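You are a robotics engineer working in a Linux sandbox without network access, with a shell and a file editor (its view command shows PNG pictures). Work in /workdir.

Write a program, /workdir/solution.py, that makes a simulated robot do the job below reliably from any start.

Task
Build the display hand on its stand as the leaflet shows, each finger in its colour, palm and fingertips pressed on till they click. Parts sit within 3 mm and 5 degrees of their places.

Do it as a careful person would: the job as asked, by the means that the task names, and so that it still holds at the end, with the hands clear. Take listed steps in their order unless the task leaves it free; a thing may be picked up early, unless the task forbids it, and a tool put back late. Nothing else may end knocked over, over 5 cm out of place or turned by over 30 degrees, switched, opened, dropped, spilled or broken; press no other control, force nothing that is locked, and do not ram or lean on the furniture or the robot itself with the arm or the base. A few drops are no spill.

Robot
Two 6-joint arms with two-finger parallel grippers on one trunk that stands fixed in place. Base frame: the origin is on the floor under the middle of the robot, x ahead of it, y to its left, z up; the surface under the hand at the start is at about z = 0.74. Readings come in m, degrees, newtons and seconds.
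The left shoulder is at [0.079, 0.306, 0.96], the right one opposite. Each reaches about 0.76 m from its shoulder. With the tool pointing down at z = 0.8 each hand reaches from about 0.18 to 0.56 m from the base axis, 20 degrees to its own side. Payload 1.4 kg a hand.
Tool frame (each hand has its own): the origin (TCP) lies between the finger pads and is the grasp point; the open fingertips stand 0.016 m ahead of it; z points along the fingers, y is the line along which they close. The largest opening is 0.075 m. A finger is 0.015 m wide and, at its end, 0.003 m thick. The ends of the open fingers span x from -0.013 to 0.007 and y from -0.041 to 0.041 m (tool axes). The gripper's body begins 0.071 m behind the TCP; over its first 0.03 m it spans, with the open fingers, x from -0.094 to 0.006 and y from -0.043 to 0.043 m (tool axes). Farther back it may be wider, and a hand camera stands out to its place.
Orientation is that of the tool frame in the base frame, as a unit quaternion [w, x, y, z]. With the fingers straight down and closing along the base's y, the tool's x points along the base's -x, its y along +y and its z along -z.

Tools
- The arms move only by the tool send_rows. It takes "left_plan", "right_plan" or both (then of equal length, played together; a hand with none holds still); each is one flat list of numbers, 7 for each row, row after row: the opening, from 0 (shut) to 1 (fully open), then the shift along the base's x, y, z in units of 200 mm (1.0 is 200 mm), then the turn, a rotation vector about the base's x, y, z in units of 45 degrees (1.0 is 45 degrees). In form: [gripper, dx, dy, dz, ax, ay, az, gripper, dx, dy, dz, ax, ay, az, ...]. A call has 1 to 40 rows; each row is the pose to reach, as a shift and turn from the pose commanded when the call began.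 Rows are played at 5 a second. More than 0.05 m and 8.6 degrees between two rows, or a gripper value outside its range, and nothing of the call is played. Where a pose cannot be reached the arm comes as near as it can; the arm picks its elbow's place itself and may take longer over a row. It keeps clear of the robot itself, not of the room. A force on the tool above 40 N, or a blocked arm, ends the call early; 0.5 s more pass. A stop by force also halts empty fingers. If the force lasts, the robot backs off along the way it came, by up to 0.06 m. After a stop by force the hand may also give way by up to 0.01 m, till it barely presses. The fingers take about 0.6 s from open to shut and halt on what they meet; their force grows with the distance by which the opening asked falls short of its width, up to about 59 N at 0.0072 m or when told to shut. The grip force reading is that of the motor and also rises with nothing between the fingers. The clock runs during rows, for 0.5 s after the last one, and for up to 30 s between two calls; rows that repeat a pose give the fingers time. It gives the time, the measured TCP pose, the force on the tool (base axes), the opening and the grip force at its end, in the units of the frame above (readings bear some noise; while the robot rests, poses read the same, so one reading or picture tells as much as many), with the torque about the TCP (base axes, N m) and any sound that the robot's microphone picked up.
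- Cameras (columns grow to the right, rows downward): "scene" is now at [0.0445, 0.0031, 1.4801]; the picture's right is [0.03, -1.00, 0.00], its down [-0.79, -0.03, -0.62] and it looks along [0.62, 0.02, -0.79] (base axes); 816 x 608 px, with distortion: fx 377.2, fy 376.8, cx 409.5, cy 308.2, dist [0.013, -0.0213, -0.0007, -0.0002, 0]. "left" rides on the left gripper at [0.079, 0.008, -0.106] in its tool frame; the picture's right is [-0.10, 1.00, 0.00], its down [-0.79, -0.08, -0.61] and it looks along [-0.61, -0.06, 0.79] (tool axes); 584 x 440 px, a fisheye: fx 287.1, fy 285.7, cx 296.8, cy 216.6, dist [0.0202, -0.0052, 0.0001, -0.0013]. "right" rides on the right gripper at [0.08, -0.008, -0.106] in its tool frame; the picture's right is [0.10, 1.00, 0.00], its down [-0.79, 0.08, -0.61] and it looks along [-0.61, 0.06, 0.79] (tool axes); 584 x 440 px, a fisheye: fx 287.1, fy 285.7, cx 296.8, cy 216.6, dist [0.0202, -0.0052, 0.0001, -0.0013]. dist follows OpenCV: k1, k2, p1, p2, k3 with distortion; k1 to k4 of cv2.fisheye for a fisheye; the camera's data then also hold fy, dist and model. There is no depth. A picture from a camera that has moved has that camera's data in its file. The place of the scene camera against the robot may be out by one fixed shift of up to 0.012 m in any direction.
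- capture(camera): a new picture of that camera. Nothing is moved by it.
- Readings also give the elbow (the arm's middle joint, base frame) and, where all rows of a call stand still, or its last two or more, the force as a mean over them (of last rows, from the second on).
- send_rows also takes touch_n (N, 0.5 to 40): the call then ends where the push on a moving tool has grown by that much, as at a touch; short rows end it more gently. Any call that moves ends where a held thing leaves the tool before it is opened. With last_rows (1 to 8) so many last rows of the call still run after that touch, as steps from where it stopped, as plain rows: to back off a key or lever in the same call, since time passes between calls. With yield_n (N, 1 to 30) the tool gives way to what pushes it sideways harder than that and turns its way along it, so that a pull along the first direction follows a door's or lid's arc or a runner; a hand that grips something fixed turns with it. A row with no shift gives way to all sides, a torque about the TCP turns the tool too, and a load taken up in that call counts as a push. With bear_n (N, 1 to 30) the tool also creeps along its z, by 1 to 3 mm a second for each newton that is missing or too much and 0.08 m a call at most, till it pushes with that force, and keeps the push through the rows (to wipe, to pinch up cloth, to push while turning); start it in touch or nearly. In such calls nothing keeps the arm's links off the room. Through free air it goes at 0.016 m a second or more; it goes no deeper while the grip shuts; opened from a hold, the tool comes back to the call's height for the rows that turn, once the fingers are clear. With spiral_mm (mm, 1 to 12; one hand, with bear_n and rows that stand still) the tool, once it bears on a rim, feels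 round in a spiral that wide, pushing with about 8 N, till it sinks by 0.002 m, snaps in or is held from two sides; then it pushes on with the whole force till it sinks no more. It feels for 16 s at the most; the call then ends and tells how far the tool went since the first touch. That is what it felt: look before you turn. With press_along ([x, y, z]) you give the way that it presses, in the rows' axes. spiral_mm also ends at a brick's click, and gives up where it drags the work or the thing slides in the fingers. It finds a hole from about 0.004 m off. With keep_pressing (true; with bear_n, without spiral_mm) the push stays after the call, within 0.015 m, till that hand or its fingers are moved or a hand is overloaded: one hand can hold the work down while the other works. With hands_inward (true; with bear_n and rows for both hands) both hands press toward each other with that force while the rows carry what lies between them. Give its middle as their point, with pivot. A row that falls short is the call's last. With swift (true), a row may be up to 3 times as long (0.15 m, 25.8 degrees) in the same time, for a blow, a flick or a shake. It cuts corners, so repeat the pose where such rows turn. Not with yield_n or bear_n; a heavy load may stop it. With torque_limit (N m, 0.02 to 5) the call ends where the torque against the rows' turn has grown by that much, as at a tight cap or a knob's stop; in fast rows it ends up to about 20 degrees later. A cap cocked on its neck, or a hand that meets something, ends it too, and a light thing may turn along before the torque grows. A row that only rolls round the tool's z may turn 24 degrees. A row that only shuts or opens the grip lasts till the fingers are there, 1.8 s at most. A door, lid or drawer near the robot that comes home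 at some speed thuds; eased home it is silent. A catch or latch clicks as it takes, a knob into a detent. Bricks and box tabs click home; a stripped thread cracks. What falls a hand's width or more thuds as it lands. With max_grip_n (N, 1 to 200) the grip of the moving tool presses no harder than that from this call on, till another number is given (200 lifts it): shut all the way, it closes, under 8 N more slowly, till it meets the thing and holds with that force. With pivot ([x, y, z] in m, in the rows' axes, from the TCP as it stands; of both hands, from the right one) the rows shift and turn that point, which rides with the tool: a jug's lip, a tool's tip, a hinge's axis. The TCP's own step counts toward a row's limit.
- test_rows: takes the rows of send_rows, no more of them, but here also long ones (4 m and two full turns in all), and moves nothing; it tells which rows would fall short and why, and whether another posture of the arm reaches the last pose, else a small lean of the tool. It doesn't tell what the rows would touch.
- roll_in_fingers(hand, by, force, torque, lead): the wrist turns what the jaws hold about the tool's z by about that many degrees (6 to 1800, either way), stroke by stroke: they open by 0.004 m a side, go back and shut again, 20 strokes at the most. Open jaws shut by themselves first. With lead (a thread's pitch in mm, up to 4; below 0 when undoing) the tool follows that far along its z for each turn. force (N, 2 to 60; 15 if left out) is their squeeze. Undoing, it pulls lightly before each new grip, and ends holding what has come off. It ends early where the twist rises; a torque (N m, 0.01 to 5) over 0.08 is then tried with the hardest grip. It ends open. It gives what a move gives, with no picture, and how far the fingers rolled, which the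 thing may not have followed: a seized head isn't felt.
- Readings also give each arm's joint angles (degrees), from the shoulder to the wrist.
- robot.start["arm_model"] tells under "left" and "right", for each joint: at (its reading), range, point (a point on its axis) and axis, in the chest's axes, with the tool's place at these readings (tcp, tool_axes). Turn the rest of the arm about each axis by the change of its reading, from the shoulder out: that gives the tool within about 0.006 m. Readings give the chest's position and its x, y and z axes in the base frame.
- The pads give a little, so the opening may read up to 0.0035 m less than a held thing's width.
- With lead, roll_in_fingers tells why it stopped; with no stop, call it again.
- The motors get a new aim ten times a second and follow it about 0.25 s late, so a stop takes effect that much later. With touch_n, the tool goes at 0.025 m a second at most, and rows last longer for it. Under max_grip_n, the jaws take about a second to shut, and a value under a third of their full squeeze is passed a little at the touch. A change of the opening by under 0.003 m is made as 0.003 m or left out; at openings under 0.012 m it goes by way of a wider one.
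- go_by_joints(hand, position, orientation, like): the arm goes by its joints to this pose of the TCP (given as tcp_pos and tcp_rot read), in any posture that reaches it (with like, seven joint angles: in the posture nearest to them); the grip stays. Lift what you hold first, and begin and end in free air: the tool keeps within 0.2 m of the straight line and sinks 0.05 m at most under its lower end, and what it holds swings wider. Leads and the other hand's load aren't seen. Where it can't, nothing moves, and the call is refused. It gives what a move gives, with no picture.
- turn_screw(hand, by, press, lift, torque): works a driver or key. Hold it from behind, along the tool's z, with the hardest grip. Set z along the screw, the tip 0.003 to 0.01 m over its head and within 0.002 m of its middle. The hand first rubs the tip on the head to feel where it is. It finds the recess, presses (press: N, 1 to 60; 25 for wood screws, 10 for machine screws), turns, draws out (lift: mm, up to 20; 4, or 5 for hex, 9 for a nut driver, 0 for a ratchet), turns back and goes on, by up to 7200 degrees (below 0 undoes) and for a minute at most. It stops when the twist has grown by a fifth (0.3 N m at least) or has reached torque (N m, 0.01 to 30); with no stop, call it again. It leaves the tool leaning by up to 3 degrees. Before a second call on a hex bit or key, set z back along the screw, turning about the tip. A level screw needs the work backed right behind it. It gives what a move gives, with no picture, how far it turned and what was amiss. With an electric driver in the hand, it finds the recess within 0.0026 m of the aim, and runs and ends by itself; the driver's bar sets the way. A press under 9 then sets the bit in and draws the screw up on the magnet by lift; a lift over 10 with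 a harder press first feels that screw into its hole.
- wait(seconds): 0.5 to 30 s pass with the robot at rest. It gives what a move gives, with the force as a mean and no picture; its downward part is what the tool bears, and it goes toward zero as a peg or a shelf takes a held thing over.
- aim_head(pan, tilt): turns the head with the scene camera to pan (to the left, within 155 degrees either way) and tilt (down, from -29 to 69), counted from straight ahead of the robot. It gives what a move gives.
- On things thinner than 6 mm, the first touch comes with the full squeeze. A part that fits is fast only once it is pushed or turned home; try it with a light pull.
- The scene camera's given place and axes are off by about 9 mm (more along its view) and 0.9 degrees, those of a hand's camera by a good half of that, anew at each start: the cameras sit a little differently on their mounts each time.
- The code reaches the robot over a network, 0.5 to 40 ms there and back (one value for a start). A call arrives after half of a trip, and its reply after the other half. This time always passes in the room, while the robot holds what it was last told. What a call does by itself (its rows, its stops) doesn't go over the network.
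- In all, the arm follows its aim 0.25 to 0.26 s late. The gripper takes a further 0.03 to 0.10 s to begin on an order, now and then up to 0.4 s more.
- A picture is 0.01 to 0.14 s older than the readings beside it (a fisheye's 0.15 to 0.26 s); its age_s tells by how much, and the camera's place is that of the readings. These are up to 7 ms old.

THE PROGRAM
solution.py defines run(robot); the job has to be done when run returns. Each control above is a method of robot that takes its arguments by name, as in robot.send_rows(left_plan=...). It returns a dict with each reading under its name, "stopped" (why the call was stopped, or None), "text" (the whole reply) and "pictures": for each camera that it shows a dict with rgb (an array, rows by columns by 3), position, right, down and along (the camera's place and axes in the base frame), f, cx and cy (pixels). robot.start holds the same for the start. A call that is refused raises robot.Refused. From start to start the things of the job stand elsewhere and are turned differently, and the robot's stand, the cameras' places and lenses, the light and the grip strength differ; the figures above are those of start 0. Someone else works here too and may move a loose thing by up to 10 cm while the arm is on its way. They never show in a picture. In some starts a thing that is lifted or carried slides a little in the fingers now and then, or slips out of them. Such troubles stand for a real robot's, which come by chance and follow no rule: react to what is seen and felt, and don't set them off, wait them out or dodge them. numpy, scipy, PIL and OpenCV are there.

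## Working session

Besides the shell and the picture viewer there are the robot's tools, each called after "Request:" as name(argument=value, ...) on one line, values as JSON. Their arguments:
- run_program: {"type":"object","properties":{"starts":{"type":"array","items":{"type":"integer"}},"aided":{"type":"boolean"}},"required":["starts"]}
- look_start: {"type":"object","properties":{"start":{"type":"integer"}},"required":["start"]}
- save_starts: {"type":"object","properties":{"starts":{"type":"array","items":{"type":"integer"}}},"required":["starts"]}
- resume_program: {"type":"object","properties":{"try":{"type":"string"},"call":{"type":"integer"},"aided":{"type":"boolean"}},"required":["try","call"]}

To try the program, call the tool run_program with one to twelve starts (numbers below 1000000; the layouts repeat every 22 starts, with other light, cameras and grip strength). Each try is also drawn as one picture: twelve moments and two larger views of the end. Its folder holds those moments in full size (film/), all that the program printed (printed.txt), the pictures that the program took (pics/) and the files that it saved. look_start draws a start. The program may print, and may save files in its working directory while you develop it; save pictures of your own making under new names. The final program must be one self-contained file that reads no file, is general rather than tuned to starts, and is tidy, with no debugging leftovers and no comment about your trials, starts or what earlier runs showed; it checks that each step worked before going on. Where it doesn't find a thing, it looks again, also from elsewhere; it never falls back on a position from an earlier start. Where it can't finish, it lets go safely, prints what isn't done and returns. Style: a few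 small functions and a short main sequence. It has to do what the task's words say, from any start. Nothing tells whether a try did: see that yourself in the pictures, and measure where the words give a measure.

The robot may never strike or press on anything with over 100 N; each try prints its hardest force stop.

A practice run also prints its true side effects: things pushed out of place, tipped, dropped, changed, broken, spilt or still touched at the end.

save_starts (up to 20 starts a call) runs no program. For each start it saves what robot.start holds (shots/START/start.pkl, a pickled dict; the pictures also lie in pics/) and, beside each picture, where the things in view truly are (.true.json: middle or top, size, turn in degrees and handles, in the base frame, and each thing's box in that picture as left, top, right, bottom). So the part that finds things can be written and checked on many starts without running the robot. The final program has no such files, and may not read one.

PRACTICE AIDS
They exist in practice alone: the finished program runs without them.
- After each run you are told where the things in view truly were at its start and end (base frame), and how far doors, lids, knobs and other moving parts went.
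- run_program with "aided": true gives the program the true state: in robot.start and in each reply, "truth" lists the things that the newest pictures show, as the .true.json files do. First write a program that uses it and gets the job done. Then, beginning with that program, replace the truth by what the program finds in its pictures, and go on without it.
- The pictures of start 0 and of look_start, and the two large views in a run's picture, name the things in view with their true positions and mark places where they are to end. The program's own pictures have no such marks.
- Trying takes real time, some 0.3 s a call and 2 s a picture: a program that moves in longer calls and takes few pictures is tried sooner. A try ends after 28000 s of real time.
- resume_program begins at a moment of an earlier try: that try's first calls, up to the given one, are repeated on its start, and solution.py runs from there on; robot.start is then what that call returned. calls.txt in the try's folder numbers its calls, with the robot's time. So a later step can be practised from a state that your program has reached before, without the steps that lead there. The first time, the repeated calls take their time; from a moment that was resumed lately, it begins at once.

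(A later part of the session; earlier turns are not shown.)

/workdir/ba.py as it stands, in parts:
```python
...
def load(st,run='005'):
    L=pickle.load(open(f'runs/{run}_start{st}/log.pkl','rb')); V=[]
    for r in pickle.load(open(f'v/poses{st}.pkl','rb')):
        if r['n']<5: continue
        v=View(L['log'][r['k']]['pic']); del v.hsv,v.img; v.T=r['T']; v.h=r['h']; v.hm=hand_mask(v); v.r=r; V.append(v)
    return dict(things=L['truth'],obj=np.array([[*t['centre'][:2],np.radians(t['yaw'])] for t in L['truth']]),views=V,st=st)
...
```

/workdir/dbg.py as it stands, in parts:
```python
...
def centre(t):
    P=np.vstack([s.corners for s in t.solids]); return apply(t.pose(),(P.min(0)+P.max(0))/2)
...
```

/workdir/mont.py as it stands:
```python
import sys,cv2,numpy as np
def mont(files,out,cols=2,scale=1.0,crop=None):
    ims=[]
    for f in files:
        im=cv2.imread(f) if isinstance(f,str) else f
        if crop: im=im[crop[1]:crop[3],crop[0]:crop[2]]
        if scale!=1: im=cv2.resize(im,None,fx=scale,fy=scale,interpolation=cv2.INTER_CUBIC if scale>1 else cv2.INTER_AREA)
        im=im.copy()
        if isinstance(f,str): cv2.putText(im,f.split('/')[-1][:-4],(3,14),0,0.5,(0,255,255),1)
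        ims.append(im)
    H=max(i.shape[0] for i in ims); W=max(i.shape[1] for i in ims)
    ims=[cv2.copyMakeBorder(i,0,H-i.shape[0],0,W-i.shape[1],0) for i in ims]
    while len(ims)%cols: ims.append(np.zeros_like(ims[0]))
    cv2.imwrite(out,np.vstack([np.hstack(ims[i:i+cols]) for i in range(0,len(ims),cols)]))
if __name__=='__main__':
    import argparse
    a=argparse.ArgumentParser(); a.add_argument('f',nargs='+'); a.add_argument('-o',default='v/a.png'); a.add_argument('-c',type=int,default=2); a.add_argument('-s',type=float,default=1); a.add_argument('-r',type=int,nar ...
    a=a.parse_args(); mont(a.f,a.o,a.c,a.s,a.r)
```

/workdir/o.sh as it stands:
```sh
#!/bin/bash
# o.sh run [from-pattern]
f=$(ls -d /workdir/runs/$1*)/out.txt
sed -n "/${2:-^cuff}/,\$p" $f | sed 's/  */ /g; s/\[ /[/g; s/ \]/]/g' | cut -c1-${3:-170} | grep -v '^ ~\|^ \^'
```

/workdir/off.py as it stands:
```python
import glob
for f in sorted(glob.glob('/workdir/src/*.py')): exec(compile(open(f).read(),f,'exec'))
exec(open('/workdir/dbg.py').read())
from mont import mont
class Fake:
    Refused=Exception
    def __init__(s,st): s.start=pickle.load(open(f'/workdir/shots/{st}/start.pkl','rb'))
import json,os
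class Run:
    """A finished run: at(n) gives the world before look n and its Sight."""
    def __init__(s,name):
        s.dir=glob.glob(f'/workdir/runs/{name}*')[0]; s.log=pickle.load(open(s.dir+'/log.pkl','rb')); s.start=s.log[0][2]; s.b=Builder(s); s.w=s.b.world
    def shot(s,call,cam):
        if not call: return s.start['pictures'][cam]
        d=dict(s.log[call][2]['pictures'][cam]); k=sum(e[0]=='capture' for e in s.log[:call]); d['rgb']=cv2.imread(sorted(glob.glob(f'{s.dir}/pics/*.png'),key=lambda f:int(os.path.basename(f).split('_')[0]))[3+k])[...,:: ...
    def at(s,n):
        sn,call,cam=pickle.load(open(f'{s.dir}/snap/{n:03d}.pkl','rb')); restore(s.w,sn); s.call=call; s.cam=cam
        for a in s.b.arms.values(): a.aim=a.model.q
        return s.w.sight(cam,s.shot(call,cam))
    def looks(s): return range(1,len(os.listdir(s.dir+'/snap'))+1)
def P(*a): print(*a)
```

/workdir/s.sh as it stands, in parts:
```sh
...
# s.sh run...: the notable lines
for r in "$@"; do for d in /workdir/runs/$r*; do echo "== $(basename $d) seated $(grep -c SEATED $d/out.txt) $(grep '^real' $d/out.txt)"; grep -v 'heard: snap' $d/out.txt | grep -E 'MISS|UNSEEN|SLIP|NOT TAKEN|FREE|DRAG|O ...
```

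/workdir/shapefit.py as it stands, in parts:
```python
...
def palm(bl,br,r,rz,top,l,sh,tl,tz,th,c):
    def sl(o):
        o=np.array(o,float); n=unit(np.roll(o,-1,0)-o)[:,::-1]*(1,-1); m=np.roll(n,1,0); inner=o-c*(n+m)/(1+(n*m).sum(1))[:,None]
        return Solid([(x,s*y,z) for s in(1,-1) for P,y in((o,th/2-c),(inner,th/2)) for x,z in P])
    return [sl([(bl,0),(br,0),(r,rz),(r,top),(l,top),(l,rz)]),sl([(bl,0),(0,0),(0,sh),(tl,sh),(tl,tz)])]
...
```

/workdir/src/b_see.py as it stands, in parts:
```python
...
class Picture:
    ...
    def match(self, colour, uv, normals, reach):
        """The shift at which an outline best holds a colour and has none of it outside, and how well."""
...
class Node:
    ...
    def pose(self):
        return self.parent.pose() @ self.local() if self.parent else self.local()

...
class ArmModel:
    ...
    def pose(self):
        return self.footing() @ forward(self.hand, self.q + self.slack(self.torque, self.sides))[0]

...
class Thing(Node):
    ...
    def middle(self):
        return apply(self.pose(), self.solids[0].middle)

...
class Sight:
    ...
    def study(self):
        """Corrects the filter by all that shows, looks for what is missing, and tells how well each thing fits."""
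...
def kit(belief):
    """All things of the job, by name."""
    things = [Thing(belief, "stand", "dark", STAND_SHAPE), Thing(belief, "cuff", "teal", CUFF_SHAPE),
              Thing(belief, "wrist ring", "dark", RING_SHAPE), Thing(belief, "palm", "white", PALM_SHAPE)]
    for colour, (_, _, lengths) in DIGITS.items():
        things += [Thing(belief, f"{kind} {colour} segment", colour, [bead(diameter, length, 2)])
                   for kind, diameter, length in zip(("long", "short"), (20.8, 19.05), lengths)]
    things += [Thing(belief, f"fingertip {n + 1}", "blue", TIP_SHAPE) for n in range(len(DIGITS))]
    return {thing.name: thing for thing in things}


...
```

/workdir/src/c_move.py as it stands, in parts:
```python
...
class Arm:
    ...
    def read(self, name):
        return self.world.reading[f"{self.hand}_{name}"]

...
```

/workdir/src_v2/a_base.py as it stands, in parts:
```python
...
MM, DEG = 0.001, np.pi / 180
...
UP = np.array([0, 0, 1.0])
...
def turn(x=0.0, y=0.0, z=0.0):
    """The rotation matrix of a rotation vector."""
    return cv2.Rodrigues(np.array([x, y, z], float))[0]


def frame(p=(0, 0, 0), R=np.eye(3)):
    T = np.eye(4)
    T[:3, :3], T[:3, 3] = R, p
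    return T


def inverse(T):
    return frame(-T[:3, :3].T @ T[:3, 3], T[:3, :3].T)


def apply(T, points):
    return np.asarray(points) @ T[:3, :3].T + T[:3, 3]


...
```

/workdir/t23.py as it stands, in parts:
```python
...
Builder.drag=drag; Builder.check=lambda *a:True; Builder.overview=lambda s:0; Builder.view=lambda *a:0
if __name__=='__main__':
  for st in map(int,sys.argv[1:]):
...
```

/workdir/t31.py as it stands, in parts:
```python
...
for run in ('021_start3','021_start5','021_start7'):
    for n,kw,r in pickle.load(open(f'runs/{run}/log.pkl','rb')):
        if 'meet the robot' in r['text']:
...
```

```bash
cd /workdir && cat > t35.py <<'E'
from off import *
import re
def attempts(run):
    L=open(glob.glob(f'runs/{run}')[0]+'/out.txt').read().split('\n'); last=None; out=[]; mv=None; dip=None
    for l in L:
        if l.startswith('MOVE'): mv=l
        m=re.match(r'  look (\d+) call (\d+) [lr] .*held ([\d.]+)',l)
        if m: last=(int(m.group(1)),int(m.group(2)),float(m.group(3)))
        if l.startswith('   dip'): dip=[float(x) for x in l[l.index('[')+1:-1].split()]
        if l.startswith(('  in ','  MISS')): out.append((mv,last,dip,l.startswith('  in '),l))
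    return out
if __name__=='__main__':
  rows=[]
  for run in sys.argv[1:]:
    r=Run(run); w=r.w
    for mv,(n,call,fit),dip,ok,l in attempts(run):
        if 'segment' not in mv and 'tip' not in mv: continue
        sn,_,cam=pickle.load(open(f'{r.dir}/snap/{n+1:03d}.pkl','rb')) if 0 else (None,)*3
        s=r.at(n); s.study(); arm=w.arms[r.cam]; t=[t for t in w.things.values() if t.parent is arm][0]; palm=w.things['palm']
        tr=r.log[call][2].get('truth') or []; tp=[x for x in tr if x['name']=='palm']; kind='fingertip' if 'tip' in t.name else 'segment'
        cand=[x for x in tr if kind in x['name']]
        if not tp or not cand: continue
        tp=tp[0]; yaw=tp['yaw']*DEG; E=palm.pose(); 
        Tt=frame(tp['centre'],turn(z=yaw))@frame(-apply(inverse(E),centre(palm)))
        est=apply(inverse(E),centre(t)); x=min(cand,key=lambda x:np.linalg.norm(apply(inverse(Tt),x['centre'])-est)); tru=apply(inverse(Tt),x['centre'])
        if np.linalg.norm(tru-est)>.008: continue
        e=E[:3,:3]@(tru-est); T=arm.pose(); side=T[:3,1]; fw=np.cross(side,UP); fw*=np.sign(fw@(t.middle()-w.cameras[r.cam].pose()[:3,3]))
        side=np.cross(UP,fw); ax=t.pose()[:3,2]
        g=re.search(r' ([lr]-?\d+)',mv).group(1)
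        row=(run[4:],n,t.name.replace(' segment',''),g,ok,fit,e@fw/MM,e@side/MM,e[2]/MM,x['tilt'],np.arccos(ax[2])/DEG,ax@fw/DEG,ax@side/DEG,dip[2]); rows.append(row)
        print('%s %d %s %s %d fit %.2f true-est fw %.1f side %.1f z %.1f tilt true %d est %.1f (%.1f %.1f) dip %.1f'%row,flush=True)
E
(OMP_NUM_THREADS=1 python3 t35.py 023_start12 023_start9 023_start14 023_start11 > /tmp/a.txt 2>&1 & OMP_NUM_THREADS=1 python3 t35.py 023_start21 023_start10 023_start7 023_start3  > /tmp/b.txt 2>&1; wait; grep start12 /tmp/a.txt | cut -c9-; wc -l /tmp/a.txt /tmp/b.txt)
```

```text
40 long orange l20 0 fit 0.87 true-est fw 0.9 side -1.2 z 0.5 tilt true 1 est 0.1 (0.1 0.1) dip -2.6
42 long orange l20 0 fit 0.86 true-est fw 1.2 side -1.5 z 0.6 tilt true 1 est 0.7 (0.7 -0.1) dip -3.9
44 long orange l20 1 fit 0.92 true-est fw 1.1 side -0.9 z 0.7 tilt true 1 est 0.2 (0.1 -0.2) dip -6.2
50 long red l40 0 fit 0.64 true-est fw 0.9 side -0.1 z -0.6 tilt true 2 est 0.6 (0.5 0.4) dip -2.3
53 long red l40 1 fit 0.65 true-est fw 0.1 side 0.3 z -0.2 tilt true 2 est 0.6 (0.6 0.0) dip -6.1
58 long yellow l50 0 fit 0.56 true-est fw 1.5 side -0.4 z 1.0 tilt true 1 est 0.9 (0.6 -0.7) dip -3.7
60 long yellow l50 0 fit 0.61 true-est fw 0.9 side -0.2 z -0.9 tilt true 1 est 1.9 (1.8 -0.6) dip -1.9
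62 long yellow l50 1 fit 0.66 true-est fw 1.3 side -0.2 z -0.5 tilt true 1 est 1.9 (1.3 -1.3) dip -5.2
67 long green l30 1 fit 0.93 true-est fw 0.1 side -0.4 z -0.4 tilt true 2 est 0.4 (0.1 -0.4) dip -8.4
73 long purple l40 0 fit 0.54 true-est fw 0.8 side -0.2 z -0.7 tilt true 0 est 1.4 (1.4 -0.1) dip -1.7
76 long purple l40 0 fit 0.57 true-est fw 0.8 side -0.1 z -0.7 tilt true 2 est 1.2 (1.2 -0.0) dip -1.3
78 long purple l40 0 fit 0.60 true-est fw 1.2 side 0.5 z -0.7 tilt true 3 est 1.3 (-1.1 -0.8) dip -1.9
80 long purple l40 0 fit 0.59 true-est fw 0.9 side 0.3 z -1.0 tilt true 2 est 0.7 (-0.3 0.6) dip -0.4
83 long purple l40 0 fit 0.54 true-est fw 1.0 side -0.0 z -0.6 tilt true 3 est 1.2 (1.2 -0.4) dip -1.7
85 long purple l40 0 fit 0.47 true-est fw 0.2 side 0.5 z -1.5 tilt true 2 est 1.5 (1.4 0.2) dip -1.3
86 long purple l40 0 fit 0.57 true-est fw 0.5 side -0.2 z -1.5 tilt true 1 est 0.8 (-0.8 -0.2) dip -1.1
94 long purple r50 0 fit 0.56 true-est fw 2.9 side -0.2 z -1.0 tilt true 1 est 1.9 (-1.5 1.2) dip -0.6
96 long purple r50 0 fit 0.67 true-est fw 2.3 side -0.4 z -0.2 tilt true 1 est 2.3 (2.1 1.1) dip -1.5
99 long purple r50 0 fit 0.64 true-est fw 2.1 side -0.2 z -0.7 tilt true 2 est 1.7 (-1.7 0.0) dip -1.4
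101 long purple r50 0 fit 0.61 true-est fw 2.1 side -0.4 z -0.9 tilt true 0 est 1.2 (-1.2 0.2) dip -0.8
103 long purple r50 0 fit 0.64 true-est fw 2.6 side 0.3 z -0.2 tilt true 1 est 0.9 (0.3 0.8) dip -0.1
104 long purple r50 1 fit 0.65 true-est fw 2.7 side -0.4 z 1.3 tilt true 1 est 1.1 (1.0 -0.3) dip -3.6
111 short red l-30 1 fit 0.74 true-est fw -0.5 side -0.1 z -0.9 tilt true 1 est 0.3 (-0.3 0.2) dip -7.8
117 short yellow l30 1 fit 0.51 true-est fw 0.1 side -0.4 z -0.2 tilt true 2 est 0.8 (0.7 0.4) dip -3.2
123 short green l50 1 fit 0.81 true-est fw -0.4 side 0.3 z 0.1 tilt true 1 est 0.6 (0.5 0.2) dip -3.6
129 short purple l30 1 fit 0.72 true-est fw -0.9 side 1.1 z 0.9 tilt true 1 est 1.1 (1.1 0.2) dip -2.8
136 fingertip 4 r80 1 fit 0.00 true-est fw 0.4 side -0.3 z 0.6 tilt true 1 est 0.7 (-0.2 0.7) dip -1.3
154 fingertip 2 l60 1 fit 0.00 true-est fw -0.2 side -0.7 z -1.7 tilt true 1 est 0.3 (0.1 -0.3) dip 0.5
160 fingertip 5 r100 1 fit 0.00 true-est fw 0.8 side 0.2 z 0.9 tilt true 0 est 1.2 (-0.1 1.2) dip -2.2
   92 /tmp/a.txt
   88 /tmp/b.txt
  180 total
```

```bash
cd /workdir && cat /tmp/a.txt /tmp/b.txt > att.txt; cat > t36.py <<'E'
import re,numpy as np,collections,sys
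np.set_printoptions(precision=1,suppress=True)
R=[]
for l in open(sys.argv[1]):
    m=re.match(r'(\S+) (\d+) (\w+) (\w+) ([lr])(-?\d+) (\d) fit (\S+) true-est fw (\S+) side (\S+) z (\S+) tilt true (\d+) est (\S+)',l)
    if m: g=m.groups(); R.append((g[0],g[2],g[3],g[4],int(g[5]),int(g[6]),*map(float,g[7:])))
G=collections.defaultdict(list)
for r in R: G[r[:5]].append(r[5:])
M={k:np.mean(v,0) for k,v in G.items()}; first={k:v[0][0] for k,v in G.items()}
for kind in('long','short','fingertip'):
    A=np.array([v for k,v in M.items() if k[1]==kind]); print(kind,len(A),'first ok',np.mean([f for k,f in first.items() if k[1]==kind]).round(2),'mean fw,side,z',A[:,2:5].mean(0),'sd',A[:,2:5].std(0),'tilt',A[:,5].mean())
for run in sorted({k[0] for k in M}):
    print(run,' '.join(f"{k[1][0]}{k[2][0]}{k[3]}{k[4]}:{v[2]:.1f},{v[3]:.1f},{v[4]:.1f}{'' if first[k] else '!'*len(G[k])}" for k,v in M.items() if k[0]==run))
E
python3 t36.py att.txt; python3 - <<'E'
import cv2,numpy as np
d='/workdir/runs/023_start12/see/'
ims=[cv2.imread(d+f'{n:03d}.jpg')[40:440,230:650] for n in (42,76,96)]
cv2.imwrite('/workdir/v/a.png',cv2.resize(np.hstack(ims),None,fx=1.25,fy=1.25,interpolation=cv2.INTER_CUBIC))
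E
```

```text
long 41 first ok 0.76 mean fw,side,z [ 0.4  0.1 -0.4] sd [0.8 0.7 0.7] tilt 1.1753774680603948
short 33 first ok 0.82 mean fw,side,z [0.1 0.1 0. ] sd [0.8 0.5 0.6] tilt 0.9873737373737372
fingertip 29 first ok 0.79 mean fw,side,z [-0.5 -0.3  0.3] sd [1.  1.2 1. ] tilt 8.397536945812806
start10 lol30:0.3,-0.4,-0.6 lrr40:1.1,-0.4,-1.4 lyr30:1.5,1.0,-1.5 lgl30:0.7,0.4,-0.2!! lpl50:1.7,0.6,-0.1 srl30:0.8,0.4,-0.1 syl30:1.2,0.8,-0.3!!!!!! sgr20:1.1,-0.4,0.1 spl20:1.5,0.5,-0.4 f3l60:-3.2,-5.5,-0.1!!!!!!! f3l70:-1.8,-2.6,0.3!!!!! f2l80:-2.3,0.1,1.1
start11 lol10:-0.1,0.1,-0.9 lrl50:0.4,-0.2,0.2 lyl40:0.1,-0.5,0.1 lgl-10:1.3,-0.4,-1.2 lpl0:0.1,-0.3,-0.8 srl40:0.3,-0.2,-0.9 syl10:0.2,0.1,0.0 sgl0:1.1,-0.2,-0.4 spl30:0.2,-0.9,0.9 f3l-60:-1.2,-0.5,2.3!!!!!!! f2r90:-0.8,-0.3,-0.2 f3r70:-0.8,-0.9,0.3 f4r90:-1.1,-0.4,0.7 f5l70:0.9,-0.6,0.7!!!!!!! f5r90:-2.1,1.2,1.8
start12 lol20:1.1,-1.2,0.6!!! lrl40:0.5,0.1,-0.4!! lyl50:1.2,-0.3,-0.1!!! lgl30:0.1,-0.4,-0.4 lpl40:0.8,0.1,-1.0!!!!!!! lpr50:2.4,-0.2,-0.3!!!!!! srl-30:-0.5,-0.1,-0.9 syl30:0.1,-0.4,-0.2 sgl50:-0.4,0.3,0.1 spl30:-0.9,1.1,0.9 f4r80:0.4,-0.3,0.6 f2l60:-0.2,-0.7,-1.7 f5r100:0.8,0.2,0.9
start14 lor40:-0.4,-0.8,-0.1!! lrl40:0.3,0.6,-0.3!! lyl40:0.4,0.1,-0.8 lgl30:-0.3,0.3,-0.5 lpl30:0.6,0.9,1.1 srl40:-0.5,0.3,0.4 syl40:0.4,0.8,0.1!!!!!!! syl50:0.1,-0.1,-0.1 sgr50:-0.2,-0.3,0.0!! spl30:-0.5,-0.4,0.7 f5r90:-0.4,-0.3,-1.8 f4r70:-1.7,-0.6,0.4 f2l60:0.1,0.3,-0.5 f3l80:1.3,-0.1,1.7!!
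start21 lol20:0.5,-0.9,-0.5 lrl30:0.3,-0.6,-0.8!! lyr40:0.3,0.3,-0.5 lgl40:0.2,-0.4,-1.0 lpr50:0.6,1.0,-1.4!!!!!! srl30:0.3,0.1,-0.2!!!!!! syl30:0.9,-0.3,-0.8!!!! sgr40:-0.8,0.0,0.4 spr50:-1.7,0.5,0.4 f4l70:-0.2,0.6,-1.4 f1l90:0.1,0.0,1.1 f3r80:-0.4,0.9,0.5
start3 lol0:0.4,2.2,-2.4 lrl40:1.3,-0.5,-1.2 lyl20:1.1,1.0,-0.2 lgl10:1.2,1.0,-0.5 lpl50:0.0,0.6,-0.4 srl0:0.5,0.7,-0.2 syl10:0.6,1.0,-0.9 sgl10:-0.6,0.5,0.8 spl10:0.3,-0.4,0.1 f1r60:0.8,-0.4,0.2 f4l60:-0.2,0.1,-0.2 f3l-40:0.4,-0.8,-0.3
start7 lol30:-0.5,0.6,-0.6 lrr30:-0.8,1.0,0.3 lyr40:-0.2,0.3,-1.0 lgl30:-1.1,0.0,0.3 lpl30:-1.3,0.3,0.6 srl-20:1.1,0.1,-0.8 syr30:-1.4,-0.5,0.7 sgr30:-1.5,0.2,1.4 spr40:0.9,0.4,-0.8!!!! f2l60:0.2,0.8,0.7 f3l-70:-1.6,0.4,0.7 f5r-80:0.3,-1.0,2.1!!!!!!! f5l70:0.3,1.2,-0.6
start9 lol30:-0.4,0.4,0.5 lrl50:0.2,-0.8,-0.3 lyl40:-0.6,-0.1,0.2 lgl30:0.5,0.1,0.2 lpl10:0.5,0.5,-0.4 srl0:-0.7,0.2,0.3 syl10:0.0,0.3,0.6 sgl30:0.5,0.2,-0.4 spl-10:0.7,0.3,-0.5 f3r80:-0.2,-0.1,-0.6 f4l-80:-0.4,0.5,1.2 f5r80:-0.8,0.1,-0.7
```

View /workdir/v/a.png

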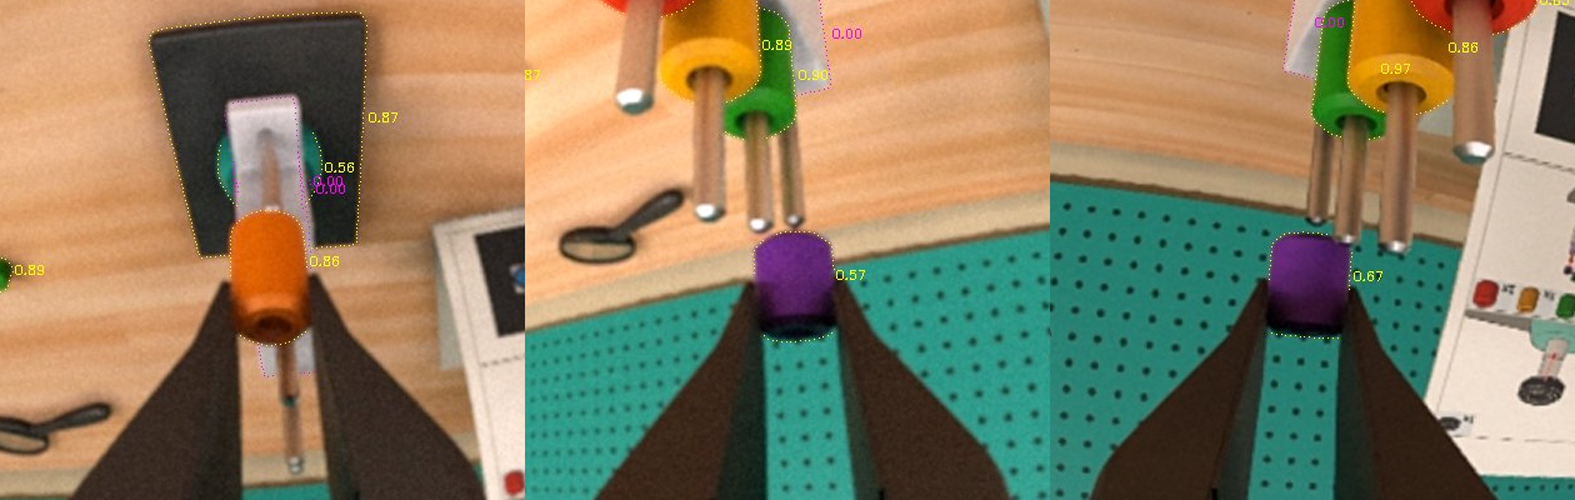

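```bash
cd /workdir && ./o.sh 023_start10 'MOVE fingertip' 150 | sed -n 1,50p; echo; ./o.sh 023_start11 'MOVE fingertip 3 l-60' 150 | sed -n 1,26p; cat t19.py
```

```text
MOVE fingertip 1 l80 seat 36 cost 0.4 0.7 h 0 from [0.32 0.21] call 336
 look 107 call 338 l 2 min 0.93 d 0.7 0.15
 look 108 call 340 l 2 min 0.86 d 0.2 0.03
 took width 0.0165
 look 109 call 344 l 9 min 0.66 d 0.5 0.17 held 0.00 d[0. 0. 0.] [0. 0. 0.]
 look 110 call 346 l 10 min 0.56 d 0.4 0.09 held 0.00 d[0. 0. 0.] [0. 0. 0.]
 look 111 call 348 l 10 min 0.61 d 0.4 0.10 held 0.00 d[0. 0. 0.] [0. 0. 0.]
 dip [0.73 -0.42 -1.12]
 ! 351 None ['heard: snap']
 click True pushes 2
 in (0, 0) [-0.92 -0.08 0.09] [1.8, -2.0, -1.5]
 look 112 call 354 l 8 min 0.53 d 0.5 0.10
 SEATED fingertip 1 [0.35 0.19 0.4] call 354
 true fingertip 1 [451. 179. 749.] yaw 23.0 tilt 90 z [740. 758.] | est-true [-16.84 -205.76 163.98] tilt 0.3
MOVE fingertip 5 r70 seat -36 cost 0.9 0.5 h 0 from [0.51 -0.21] call 354
 look 113 call 358 r 0 min 0.00 d 0.0 0.00
 look 114 call 360 r 1 min 0.78 d 0.3 0.03
 took width 0.0162
 look 115 call 368 r 1 min 0.68 d 1.0 0.13 held 0.00 d[0. 0. 0.] [0. 0. 0.]
 look 116 call 370 r 1 min 0.69 d 0.6 0.07 held 0.00 d[0. 0. 0.] [0. 0. 0.]
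 look 117 call 375 r 1 min 0.61 d 0.7 0.10 held 0.00 d[0. 0. 0.] [0. 0. 0.]
 dip [-1.71 0.93 1.64]
 ! 380 stopped in row 14 (right hand): the arm was blocked; the commanded pose is now the measured one []
 click False pushes 4
 MISS (0, 0) [-10.91 7.63 6.13] [-6.2, -5.6, 4.1]
 look 118 call 382 r 3 min 0.49 d 0.3 0.06 held 0.00 d[0. 0. 0.] [0. 0. 0.]
 look 119 call 385 r 3 min 0.52 d 0.5 0.18 held 0.00 d[0. 0. 0.] [0. 0. 0.]
 look 120 call 387 r 3 min 0.60 d 0.6 0.08 held 0.00 d[0. 0. 0.] [0. 0. 0.]
 dip [1.18 1.35 0.07]
 click False pushes 4
 MISS (0, 0) [-0.91 3.79 10.55] [-0.5, -0.2, 2.3]
 look 121 call 394 r 3 min 0.52 d 0.5 0.13 held 0.00 d[0. 0. 0.] [0. 0. 0.]
 look 122 call 397 r 3 min 0.49 d 0.8 0.19 held 0.00 d[0. 0. 0.] [0. 0. 0.]
 dip [1.9 1.9 0.28]
 ! 402 stopped in row 14 (right hand): the arm was blocked; the commanded pose is now the measured one []
 click False pushes 4
 MISS (0, 1.2) [3.76 5.71 9.43] [-1.7, -3.5, 2.7]
 look 123 call 404 r 3 min 0.59 d 0.3 0.10 held 0.00 d[0. 0. 0.] [0. 0. 0.]
 look 124 call 409 r 3 min 0.46 d 2.1 0.26 held 0.00 d[0. 0. 0.] [0. 0. 0.]
 look 125 call 414 r 3 min 0.66 d 0.7 0.16 held 0.00 d[0. 0. 0.] [0. 0. 0.]
 dip [-2.19 2.8 -3.7]
 ! 423 stopped in row 12 (right hand): the arm was blocked (hand on something outside); the commanded pose is now the measured one []
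 click False pushes 4
 MISS (0, -1.2) [-6.04 5.73 5.02] [-6.6, -5.4, 4.1]
 look 126 call 425 r 3 min 0.63 d 2.2 0.30 held 0.00 d[0. 0. 0.] [0. 0. 0.]
 look 127 call 428 r 2 min 0.33 d 2.6 0.39 held 0.00 d[0. 0. 0.] [0. 0. 0.]
 look 128 call 433 r 2 min 0.49 d 1.4 0.27 held 0.00 d[0. 0. 0.] [0. 0. 0.]
 dip [-0.4 2.49 -5.36]
 ! 442 stopped in row 11 (right hand): the arm was blocked; the commanded pose is now the measured one []
 click False pushes 4

MOVE fingertip 3 l-60 seat -62 cost 0.7 0.6 h 0 from [0.34 0.04] call 299
 look 97 call 301 l 3 min 0.88 d 0.5 0.09
 look 98 call 303 l 3 min 0.62 d 0.4 0.04
 took width 0.0158
 look 99 call 309 l 15 min 0.49 d 1.0 0.21 held 0.49 d[0.02 -0.02 3.89] [-0.17 8.65 -0.11]
 look 100 call 311 l 15 min 0.51 d 0.1 0.11 held 0.51 d[0.1 -0.05 -0.15] [-0.02 0.32 -0.02]
 look 101 call 313 l 14 min 0.51 d 0.2 0.06 held 0.51 d[0.11 -0.01 -0.01] [0.02 0.34 0.01]
 dip [1.72 -0.51 -2.75]
 click False pushes 4
 MISS (0, 0) [3.53 -0.57 3.3] [-1.3, 0.3, 3.0]
 look 102 call 320 l 14 min 0.49 d 0.4 0.10 held 0.49 d[0. -0.01 -0.02] [-0.01 -0. 0.01]
 look 103 call 323 l 13 min 0.49 d 0.1 0.06 held 0.49 d[0.21 0.01 -0.12] [0.02 0.41 0.]
 dip [0.55 0.25 -1.67]
 click False pushes 4
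 MISS (0, 0) [1.64 -0.67 9.34] [-1.7, -1.1, 1.1]
 look 104 call 330 l 14 min 0.52 d 0.4 0.16 held 0.52 d[-0.08 -0. -0.11] [-0.05 -0.33 0.07]
 look 105 call 332 l 14 min 0.46 d 0.1 0.07 held 0.49 d[-0.17 -0.02 0.3] [0.06 -0.27 -0.01]
 dip [0.31 1.53 -1.95]
 click False pushes 4
 MISS (0, 1.2) [0.42 1.6 9.25] [-1.0, -0.6, 1.4]
 look 106 call 339 l 15 min 0.52 d 0.2 0.14 held 0.52 d[-0.03 -0.02 0.06] [0.02 0.07 0.02]
 look 107 call 341 l 14 min 0.46 d 0.0 0.06 held 0.51 d[0.13 0.01 -0.11] [0. 0.38 0.]
 dip [0.95 -1.96 -1.8]
 click False pushes 4
 MISS (0, -1.2) [0.74 -2.05 9.49] [-0.1, -0.1, -0.3]
 look 108 call 348 l 14 min 0.50 d 0.2 0.14 held 0.50 d[-0.03 -0.01 0.04] [0.01 -0.07 -0.]
exec(open('off.py').read())
log=pickle.load(open(glob.glob(f'runs/{sys.argv[1]}*')[0]+'/log.pkl','rb')); h=sys.argv[2]; cmd=forward(h,joint_reading(log[0][2],h))[0]; a,b=map(int,sys.argv[3:5]); q0=None
for k,(n,kw,r) in enumerate(log):
    if n!='send_rows' or h+'_plan' not in kw: continue
    row=np.array(kw[h+'_plan'][-6:]); cmd=frame(cmd[:3,3]+row[:3]*.2,turn(*row[3:]*45*DEG)@cmd[:3,:3]); q=joint_reading(r,h); T,Pn,A=forward(h,q); qc=joints_for(h,cmd)
    if a<=k<=b:
        if q0 is None: q0=q; p0=T[:3,3]; print(q/DEG,'levers z',np.cross(A,T[:3,3]-Pn)[:,2])
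        print(k,'dq',(q-q0)/DEG,'gap',(qc-q)/DEG,'dp',(T[:3,3]-p0)/MM,r[h+'_wrist_force'],r[h+'_ft_torque'],r[h+'_width'],[l for l in r['text'].split('\n') if 'heard' in l])
```

```bash
cd /workdir && wc -l src/*.py && cat src/a_base.py
```

```text
  192 src/a_base.py
  606 src/b_see.py
  246 src/c_move.py
  173 src/d_plan.py
  339 src/e_job.py
 1556 total
"""Builds the display hand on its stand: cuff, wrist ring, palm, long and short segments, fingertips.

One Kalman filter holds the poses of all parts together with the errors of both arms and their
cameras, and is fed with the parts' outlines in every picture. Grips are chosen by inverse
kinematics and a clearance model; a part that can't go straight to its place is set down in between.
"""
import itertools
from functools import partial
from typing import NamedTuple

import cv2
import numpy as np
from scipy.spatial import ConvexHull, cKDTree
from scipy.spatial.transform import Rotation

MM, DEG = 0.001, np.pi / 180
TABLE = 0.74
UP = np.array([0, 0, 1.0])
SIDE = {"left": 1, "right": -1}


# ---------------------------------------------------------------- geometry

def unit(v):
    return v / np.linalg.norm(v, axis=-1, keepdims=True)


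def turn(x=0.0, y=0.0, z=0.0):
    """The rotation matrix of a rotation vector."""
    return cv2.Rodrigues(np.array([x, y, z], float))[0]


def frame(p=(0, 0, 0), R=np.eye(3)):
    T = np.eye(4)
    T[:3, :3], T[:3, 3] = R, p
    return T


def inverse(T):
    return frame(-T[:3, :3].T @ T[:3, 3], T[:3, :3].T)


def apply(T, points):
    return np.asarray(points) @ T[:3, :3].T + T[:3, 3]


def rotvec(R):
    return Rotation.from_matrix(R[:3, :3]).as_rotvec()


def adjoint(T):
    A = np.zeros((6, 6))
    A[:3, :3] = A[3:, 3:] = T[:3, :3]
    A[:3, 3:] = np.cross(T[:3, 3], T[:3, :3].T).T
    return A


def heading(v):
    return np.arctan2(v[1], v[0])


def wrap(angle, period=2 * np.pi):
    return (angle + period / 2) % period - period / 2


# ---------------------------------------------------------------- arm kinematics

UPPER_ARM, FOREARM, WRIST = 0.264, np.array([-0.06, 0, 0.245]), 0.0739
WRIST_TO_TCP = np.array([0.044, 0, 0.1663])
LOWEST, HIGHEST = np.radians([-140, -88, 14, -88, -88, -118]), np.radians([140, 118, 175, 88, 88, 118])


def shoulder(hand):
    return np.array([0.06, 0.3 * SIDE[hand], 0.96])


def tool_axes(yaw, lean):
    """Fingers down and closing level, leaning toward the direction yaw."""
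    return turn(z=yaw) @ turn(y=np.pi - lean)


def forward(hand, q):
    """The tool's frame, and a point and an axis for each joint."""
    R = turn(z=q[0])
    points, across = [shoulder(hand), shoulder(hand) + 0.02 * R[:, 0]], R[:, 1]
    for angle, link in zip(q[1:4], (UPPER_ARM * UP, FOREARM, WRIST * UP)):
        R = R @ turn(y=angle)
        points.append(points[-1] + R @ link)
    swing, R = R[:, 0], R @ turn(x=q[4]) @ turn(z=q[5])
    return (frame(points[-1] + R @ WRIST_TO_TCP, R), np.array(points + points[-1:]),
            np.array([UP, across, across, across, swing, R[:, 2]]))


def joints_for(hand, T):
    """The joint angles that give a tool frame; None beyond the arm's length."""
    w = apply(T, -WRIST_TO_TCP) - shoulder(hand)
    M = turn(z=-heading(w)) @ T[:3, :3]
    pitch = np.arctan2(M[0, 2], M[2, 2]) % (2 * np.pi)
    r, z = np.hypot(w[0], w[1]) - 0.02 - WRIST * np.sin(pitch), w[2] - WRIST * np.cos(pitch)
    fore = np.linalg.norm(FOREARM)
    cosine = (r * r + z * z - UPPER_ARM ** 2 - fore ** 2) / (2 * UPPER_ARM * fore)
    if abs(cosine) > 1:
        return None
    bend = np.arccos(cosine)
    lift = np.arctan2(r, z) - np.arctan2(fore * np.sin(bend), UPPER_ARM + fore * cosine)
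    elbow = bend + np.arctan2(-FOREARM[0], FOREARM[2])
    return np.array([heading(w), lift, elbow, pitch - lift - elbow, -np.arcsin(M[1, 2]), np.arctan2(M[1, 0], M[1, 1])])


def gravity_torque(hand, q):
    T, points, axes = forward(hand, q)
    masses = np.array([0, 1.47, 0.98, 0.47, 0.40, 0.85])
    centres = np.vstack([(points[:-1] + points[1:]) / 2, apply(T, [-0.03, 0, -0.097])])
    moments = np.cumsum((masses[:, None] * centres)[::-1], 0)[::-1] - np.cumsum(masses[::-1])[::-1, None] * points
    return (np.cross(moments, -9.81 * UP) * axes).sum(1)


# ---------------------------------------------------------------- shapes

class Solid:
    """A convex piece, given by its corners in mm. The outline of a shiny one isn't measured."""

    def __init__(self, corners, shiny=False):
        self.corners, self.shiny = np.asarray(corners, float) * MM, shiny
        self.planes = np.unique(ConvexHull(self.corners).equations.round(6), axis=0)
        self.middle = (self.corners.min(0) + self.corners.max(0)) / 2
        self.reach = np.linalg.norm(self.corners - self.middle, axis=1).max()

    def distances(self, points):
        return points @ self.planes[:, :3].T + self.planes[:, 3]

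    def skin(self, step=4 * MM):
        """Points spread over the surface."""
        axes = [np.linspace(a, b, int((b - a) / step) + 2) for a, b in zip(self.corners.min(0), self.corners.max(0))]
        grid = np.stack(np.meshgrid(*axes), -1).reshape(-1, 3)
        d = self.distances(grid)
        return (grid - self.planes[d.argmax(1), :3] * d.max(1)[:, None])[abs(d.max(1)) < step / 2]

    def entered_at(self, origin, rays):
        """How far along each ray the solid begins; infinite for a miss."""
        rate = rays @ self.planes[:, :3].T + 1e-12
        t = -self.distances(origin) / rate
        near, far = np.where(rate < 0, t, 0).max(1), np.where(rate > 0, t, np.inf).min(1)
        return np.where(near < far, near, np.inf)


def lathe(profile, x=0, sides=32, shiny=False):
    angles = np.arange(sides) * 2 * np.pi / sides
    return Solid([(x + r * np.cos(a), r * np.sin(a), z) for r, z in profile for a in angles], shiny)


def bead(diameter, height, chamfer):
    r = diameter / 2
    return lathe([(r - chamfer, 0), (r, chamfer), (r, height - chamfer), (r - chamfer, height)])


def slab(outline, thickness, shiny=False):
    return Solid([(x, y, z) for x, z in outline for y in (-thickness / 2, thickness / 2)], shiny)


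def box(xs, ys, zs, shiny=False):
    return Solid(list(itertools.product(xs, ys, zs)), shiny)


# finger colour: (pin's x on the palm, height of its foot, lengths of its segments), in mm
DIGITS = {"orange": (-62, 35, (34,)), "red": (-36, 69, (31, 18)), "yellow": (-12, 69, (36, 22)),
          "green": (12, 69, (32, 19)), "purple": (36, 69, (25, 15))}
PIN_RADIUS, PIN_STUB = 3, 11
PLATE, CUFF_HEIGHT, RING_HEIGHT, TENON_TOP = 14, 24, 14, 74
PLATE_CORNERS = [(sx * (75 - i), sy * (50 - j), z) for sx in (1, -1) for sy in (1, -1)
                 for z, i, j in ((0, 2, 2), (2, 2, 0), (2, 0, 2), (12, 2, 0), (12, 0, 2), (PLATE, 2, 2))]
STAND_SHAPE = [Solid(PLATE_CORNERS), lathe([(9, PLATE), (9, 52)], sides=12, shiny=True),
               box((-7.5, 7.5), (-4, 4), (52, TENON_TOP), shiny=True)]
CUFF_SHAPE = [lathe([(26.8, 0), (27.05, 2.4), (27.05, 10.5), (25, 17.8), (22.9, 23.3), (21, CUFF_HEIGHT)])]
RING_SHAPE = [bead(38.05, RING_HEIGHT, 2.9)]
TIP_SHAPE = [lathe([(8.45, 0), (8.87, 0.45), (8.87, 12.3), (8, 16), (6.05, 19), (3.05, 21)])]
PALM_SHAPE = [slab([(-27.3, 0), (27.3, 0), (46.7, 26.7), (46.7, 69), (-46.7, 69), (-46.7, 26.7)], 24.3),
              slab([(-27.3, 0), (0, 0), (0, 34.9), (-71.7, 34.9), (-71.7, 25.7)], 24.3)]
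PALM_SHAPE += [lathe([(PIN_RADIUS, foot), (PIN_RADIUS, foot + sum(lengths) + PIN_STUB)], x, 8, shiny=True)
               for x, foot, lengths in DIGITS.values()]

# One finger's outline as its camera sees it: (x, distance from the pad's face, z) in the tool's axes, in mm.
FINGER = np.array([(6.5, 23.2, -52.1), (6.1, 21.3, -45.9), (6.1, 13.9, -28), (6.1, 7.6, -13), (5.5, 5.6, 0), (5.9, 2.6, 15.3),
                   (4.6, 0, 16), (-6, 0, 16), (-19.3, 0, 1), (-28.8, 0, -14), (-38.9, 0, -29)])
FINGER_PIECES = [[(x, y, z) for z, back, thick in levels for x in (6, back) for y in (0, thick)]
                 for levels in ([(16, -6, 2.8), (1, -19.3, 5.5), (-13, -28.3, 7.6)], [(-13, -28.3, 7.6), (-45, -55, 21.3)],
                                [(-45, -55, 21.3), (-71, -94, 24)])]
FINGER_SOLIDS = {side: [Solid(np.multiply(piece, (1, side, 1))) for piece in FINGER_PIECES] for side in (1, -1)}
GRIPPER_SOLIDS = [box((-96, 8), (-52, 52), (-112, -55)), box((62, 93), (-26, 26), (-122, -92)),
                  box((0, 80), (-18, 18), (-135, -105)), lathe([(36, -205), (36, -110)], -44, 8)]
LINK_SOLIDS = [lathe([(radius, -50), (radius, length + 50)], sides=8, shiny=True) for radius, length in ((65, 264), (75, 252), (55, 74))]
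OPEN = 0.075
```

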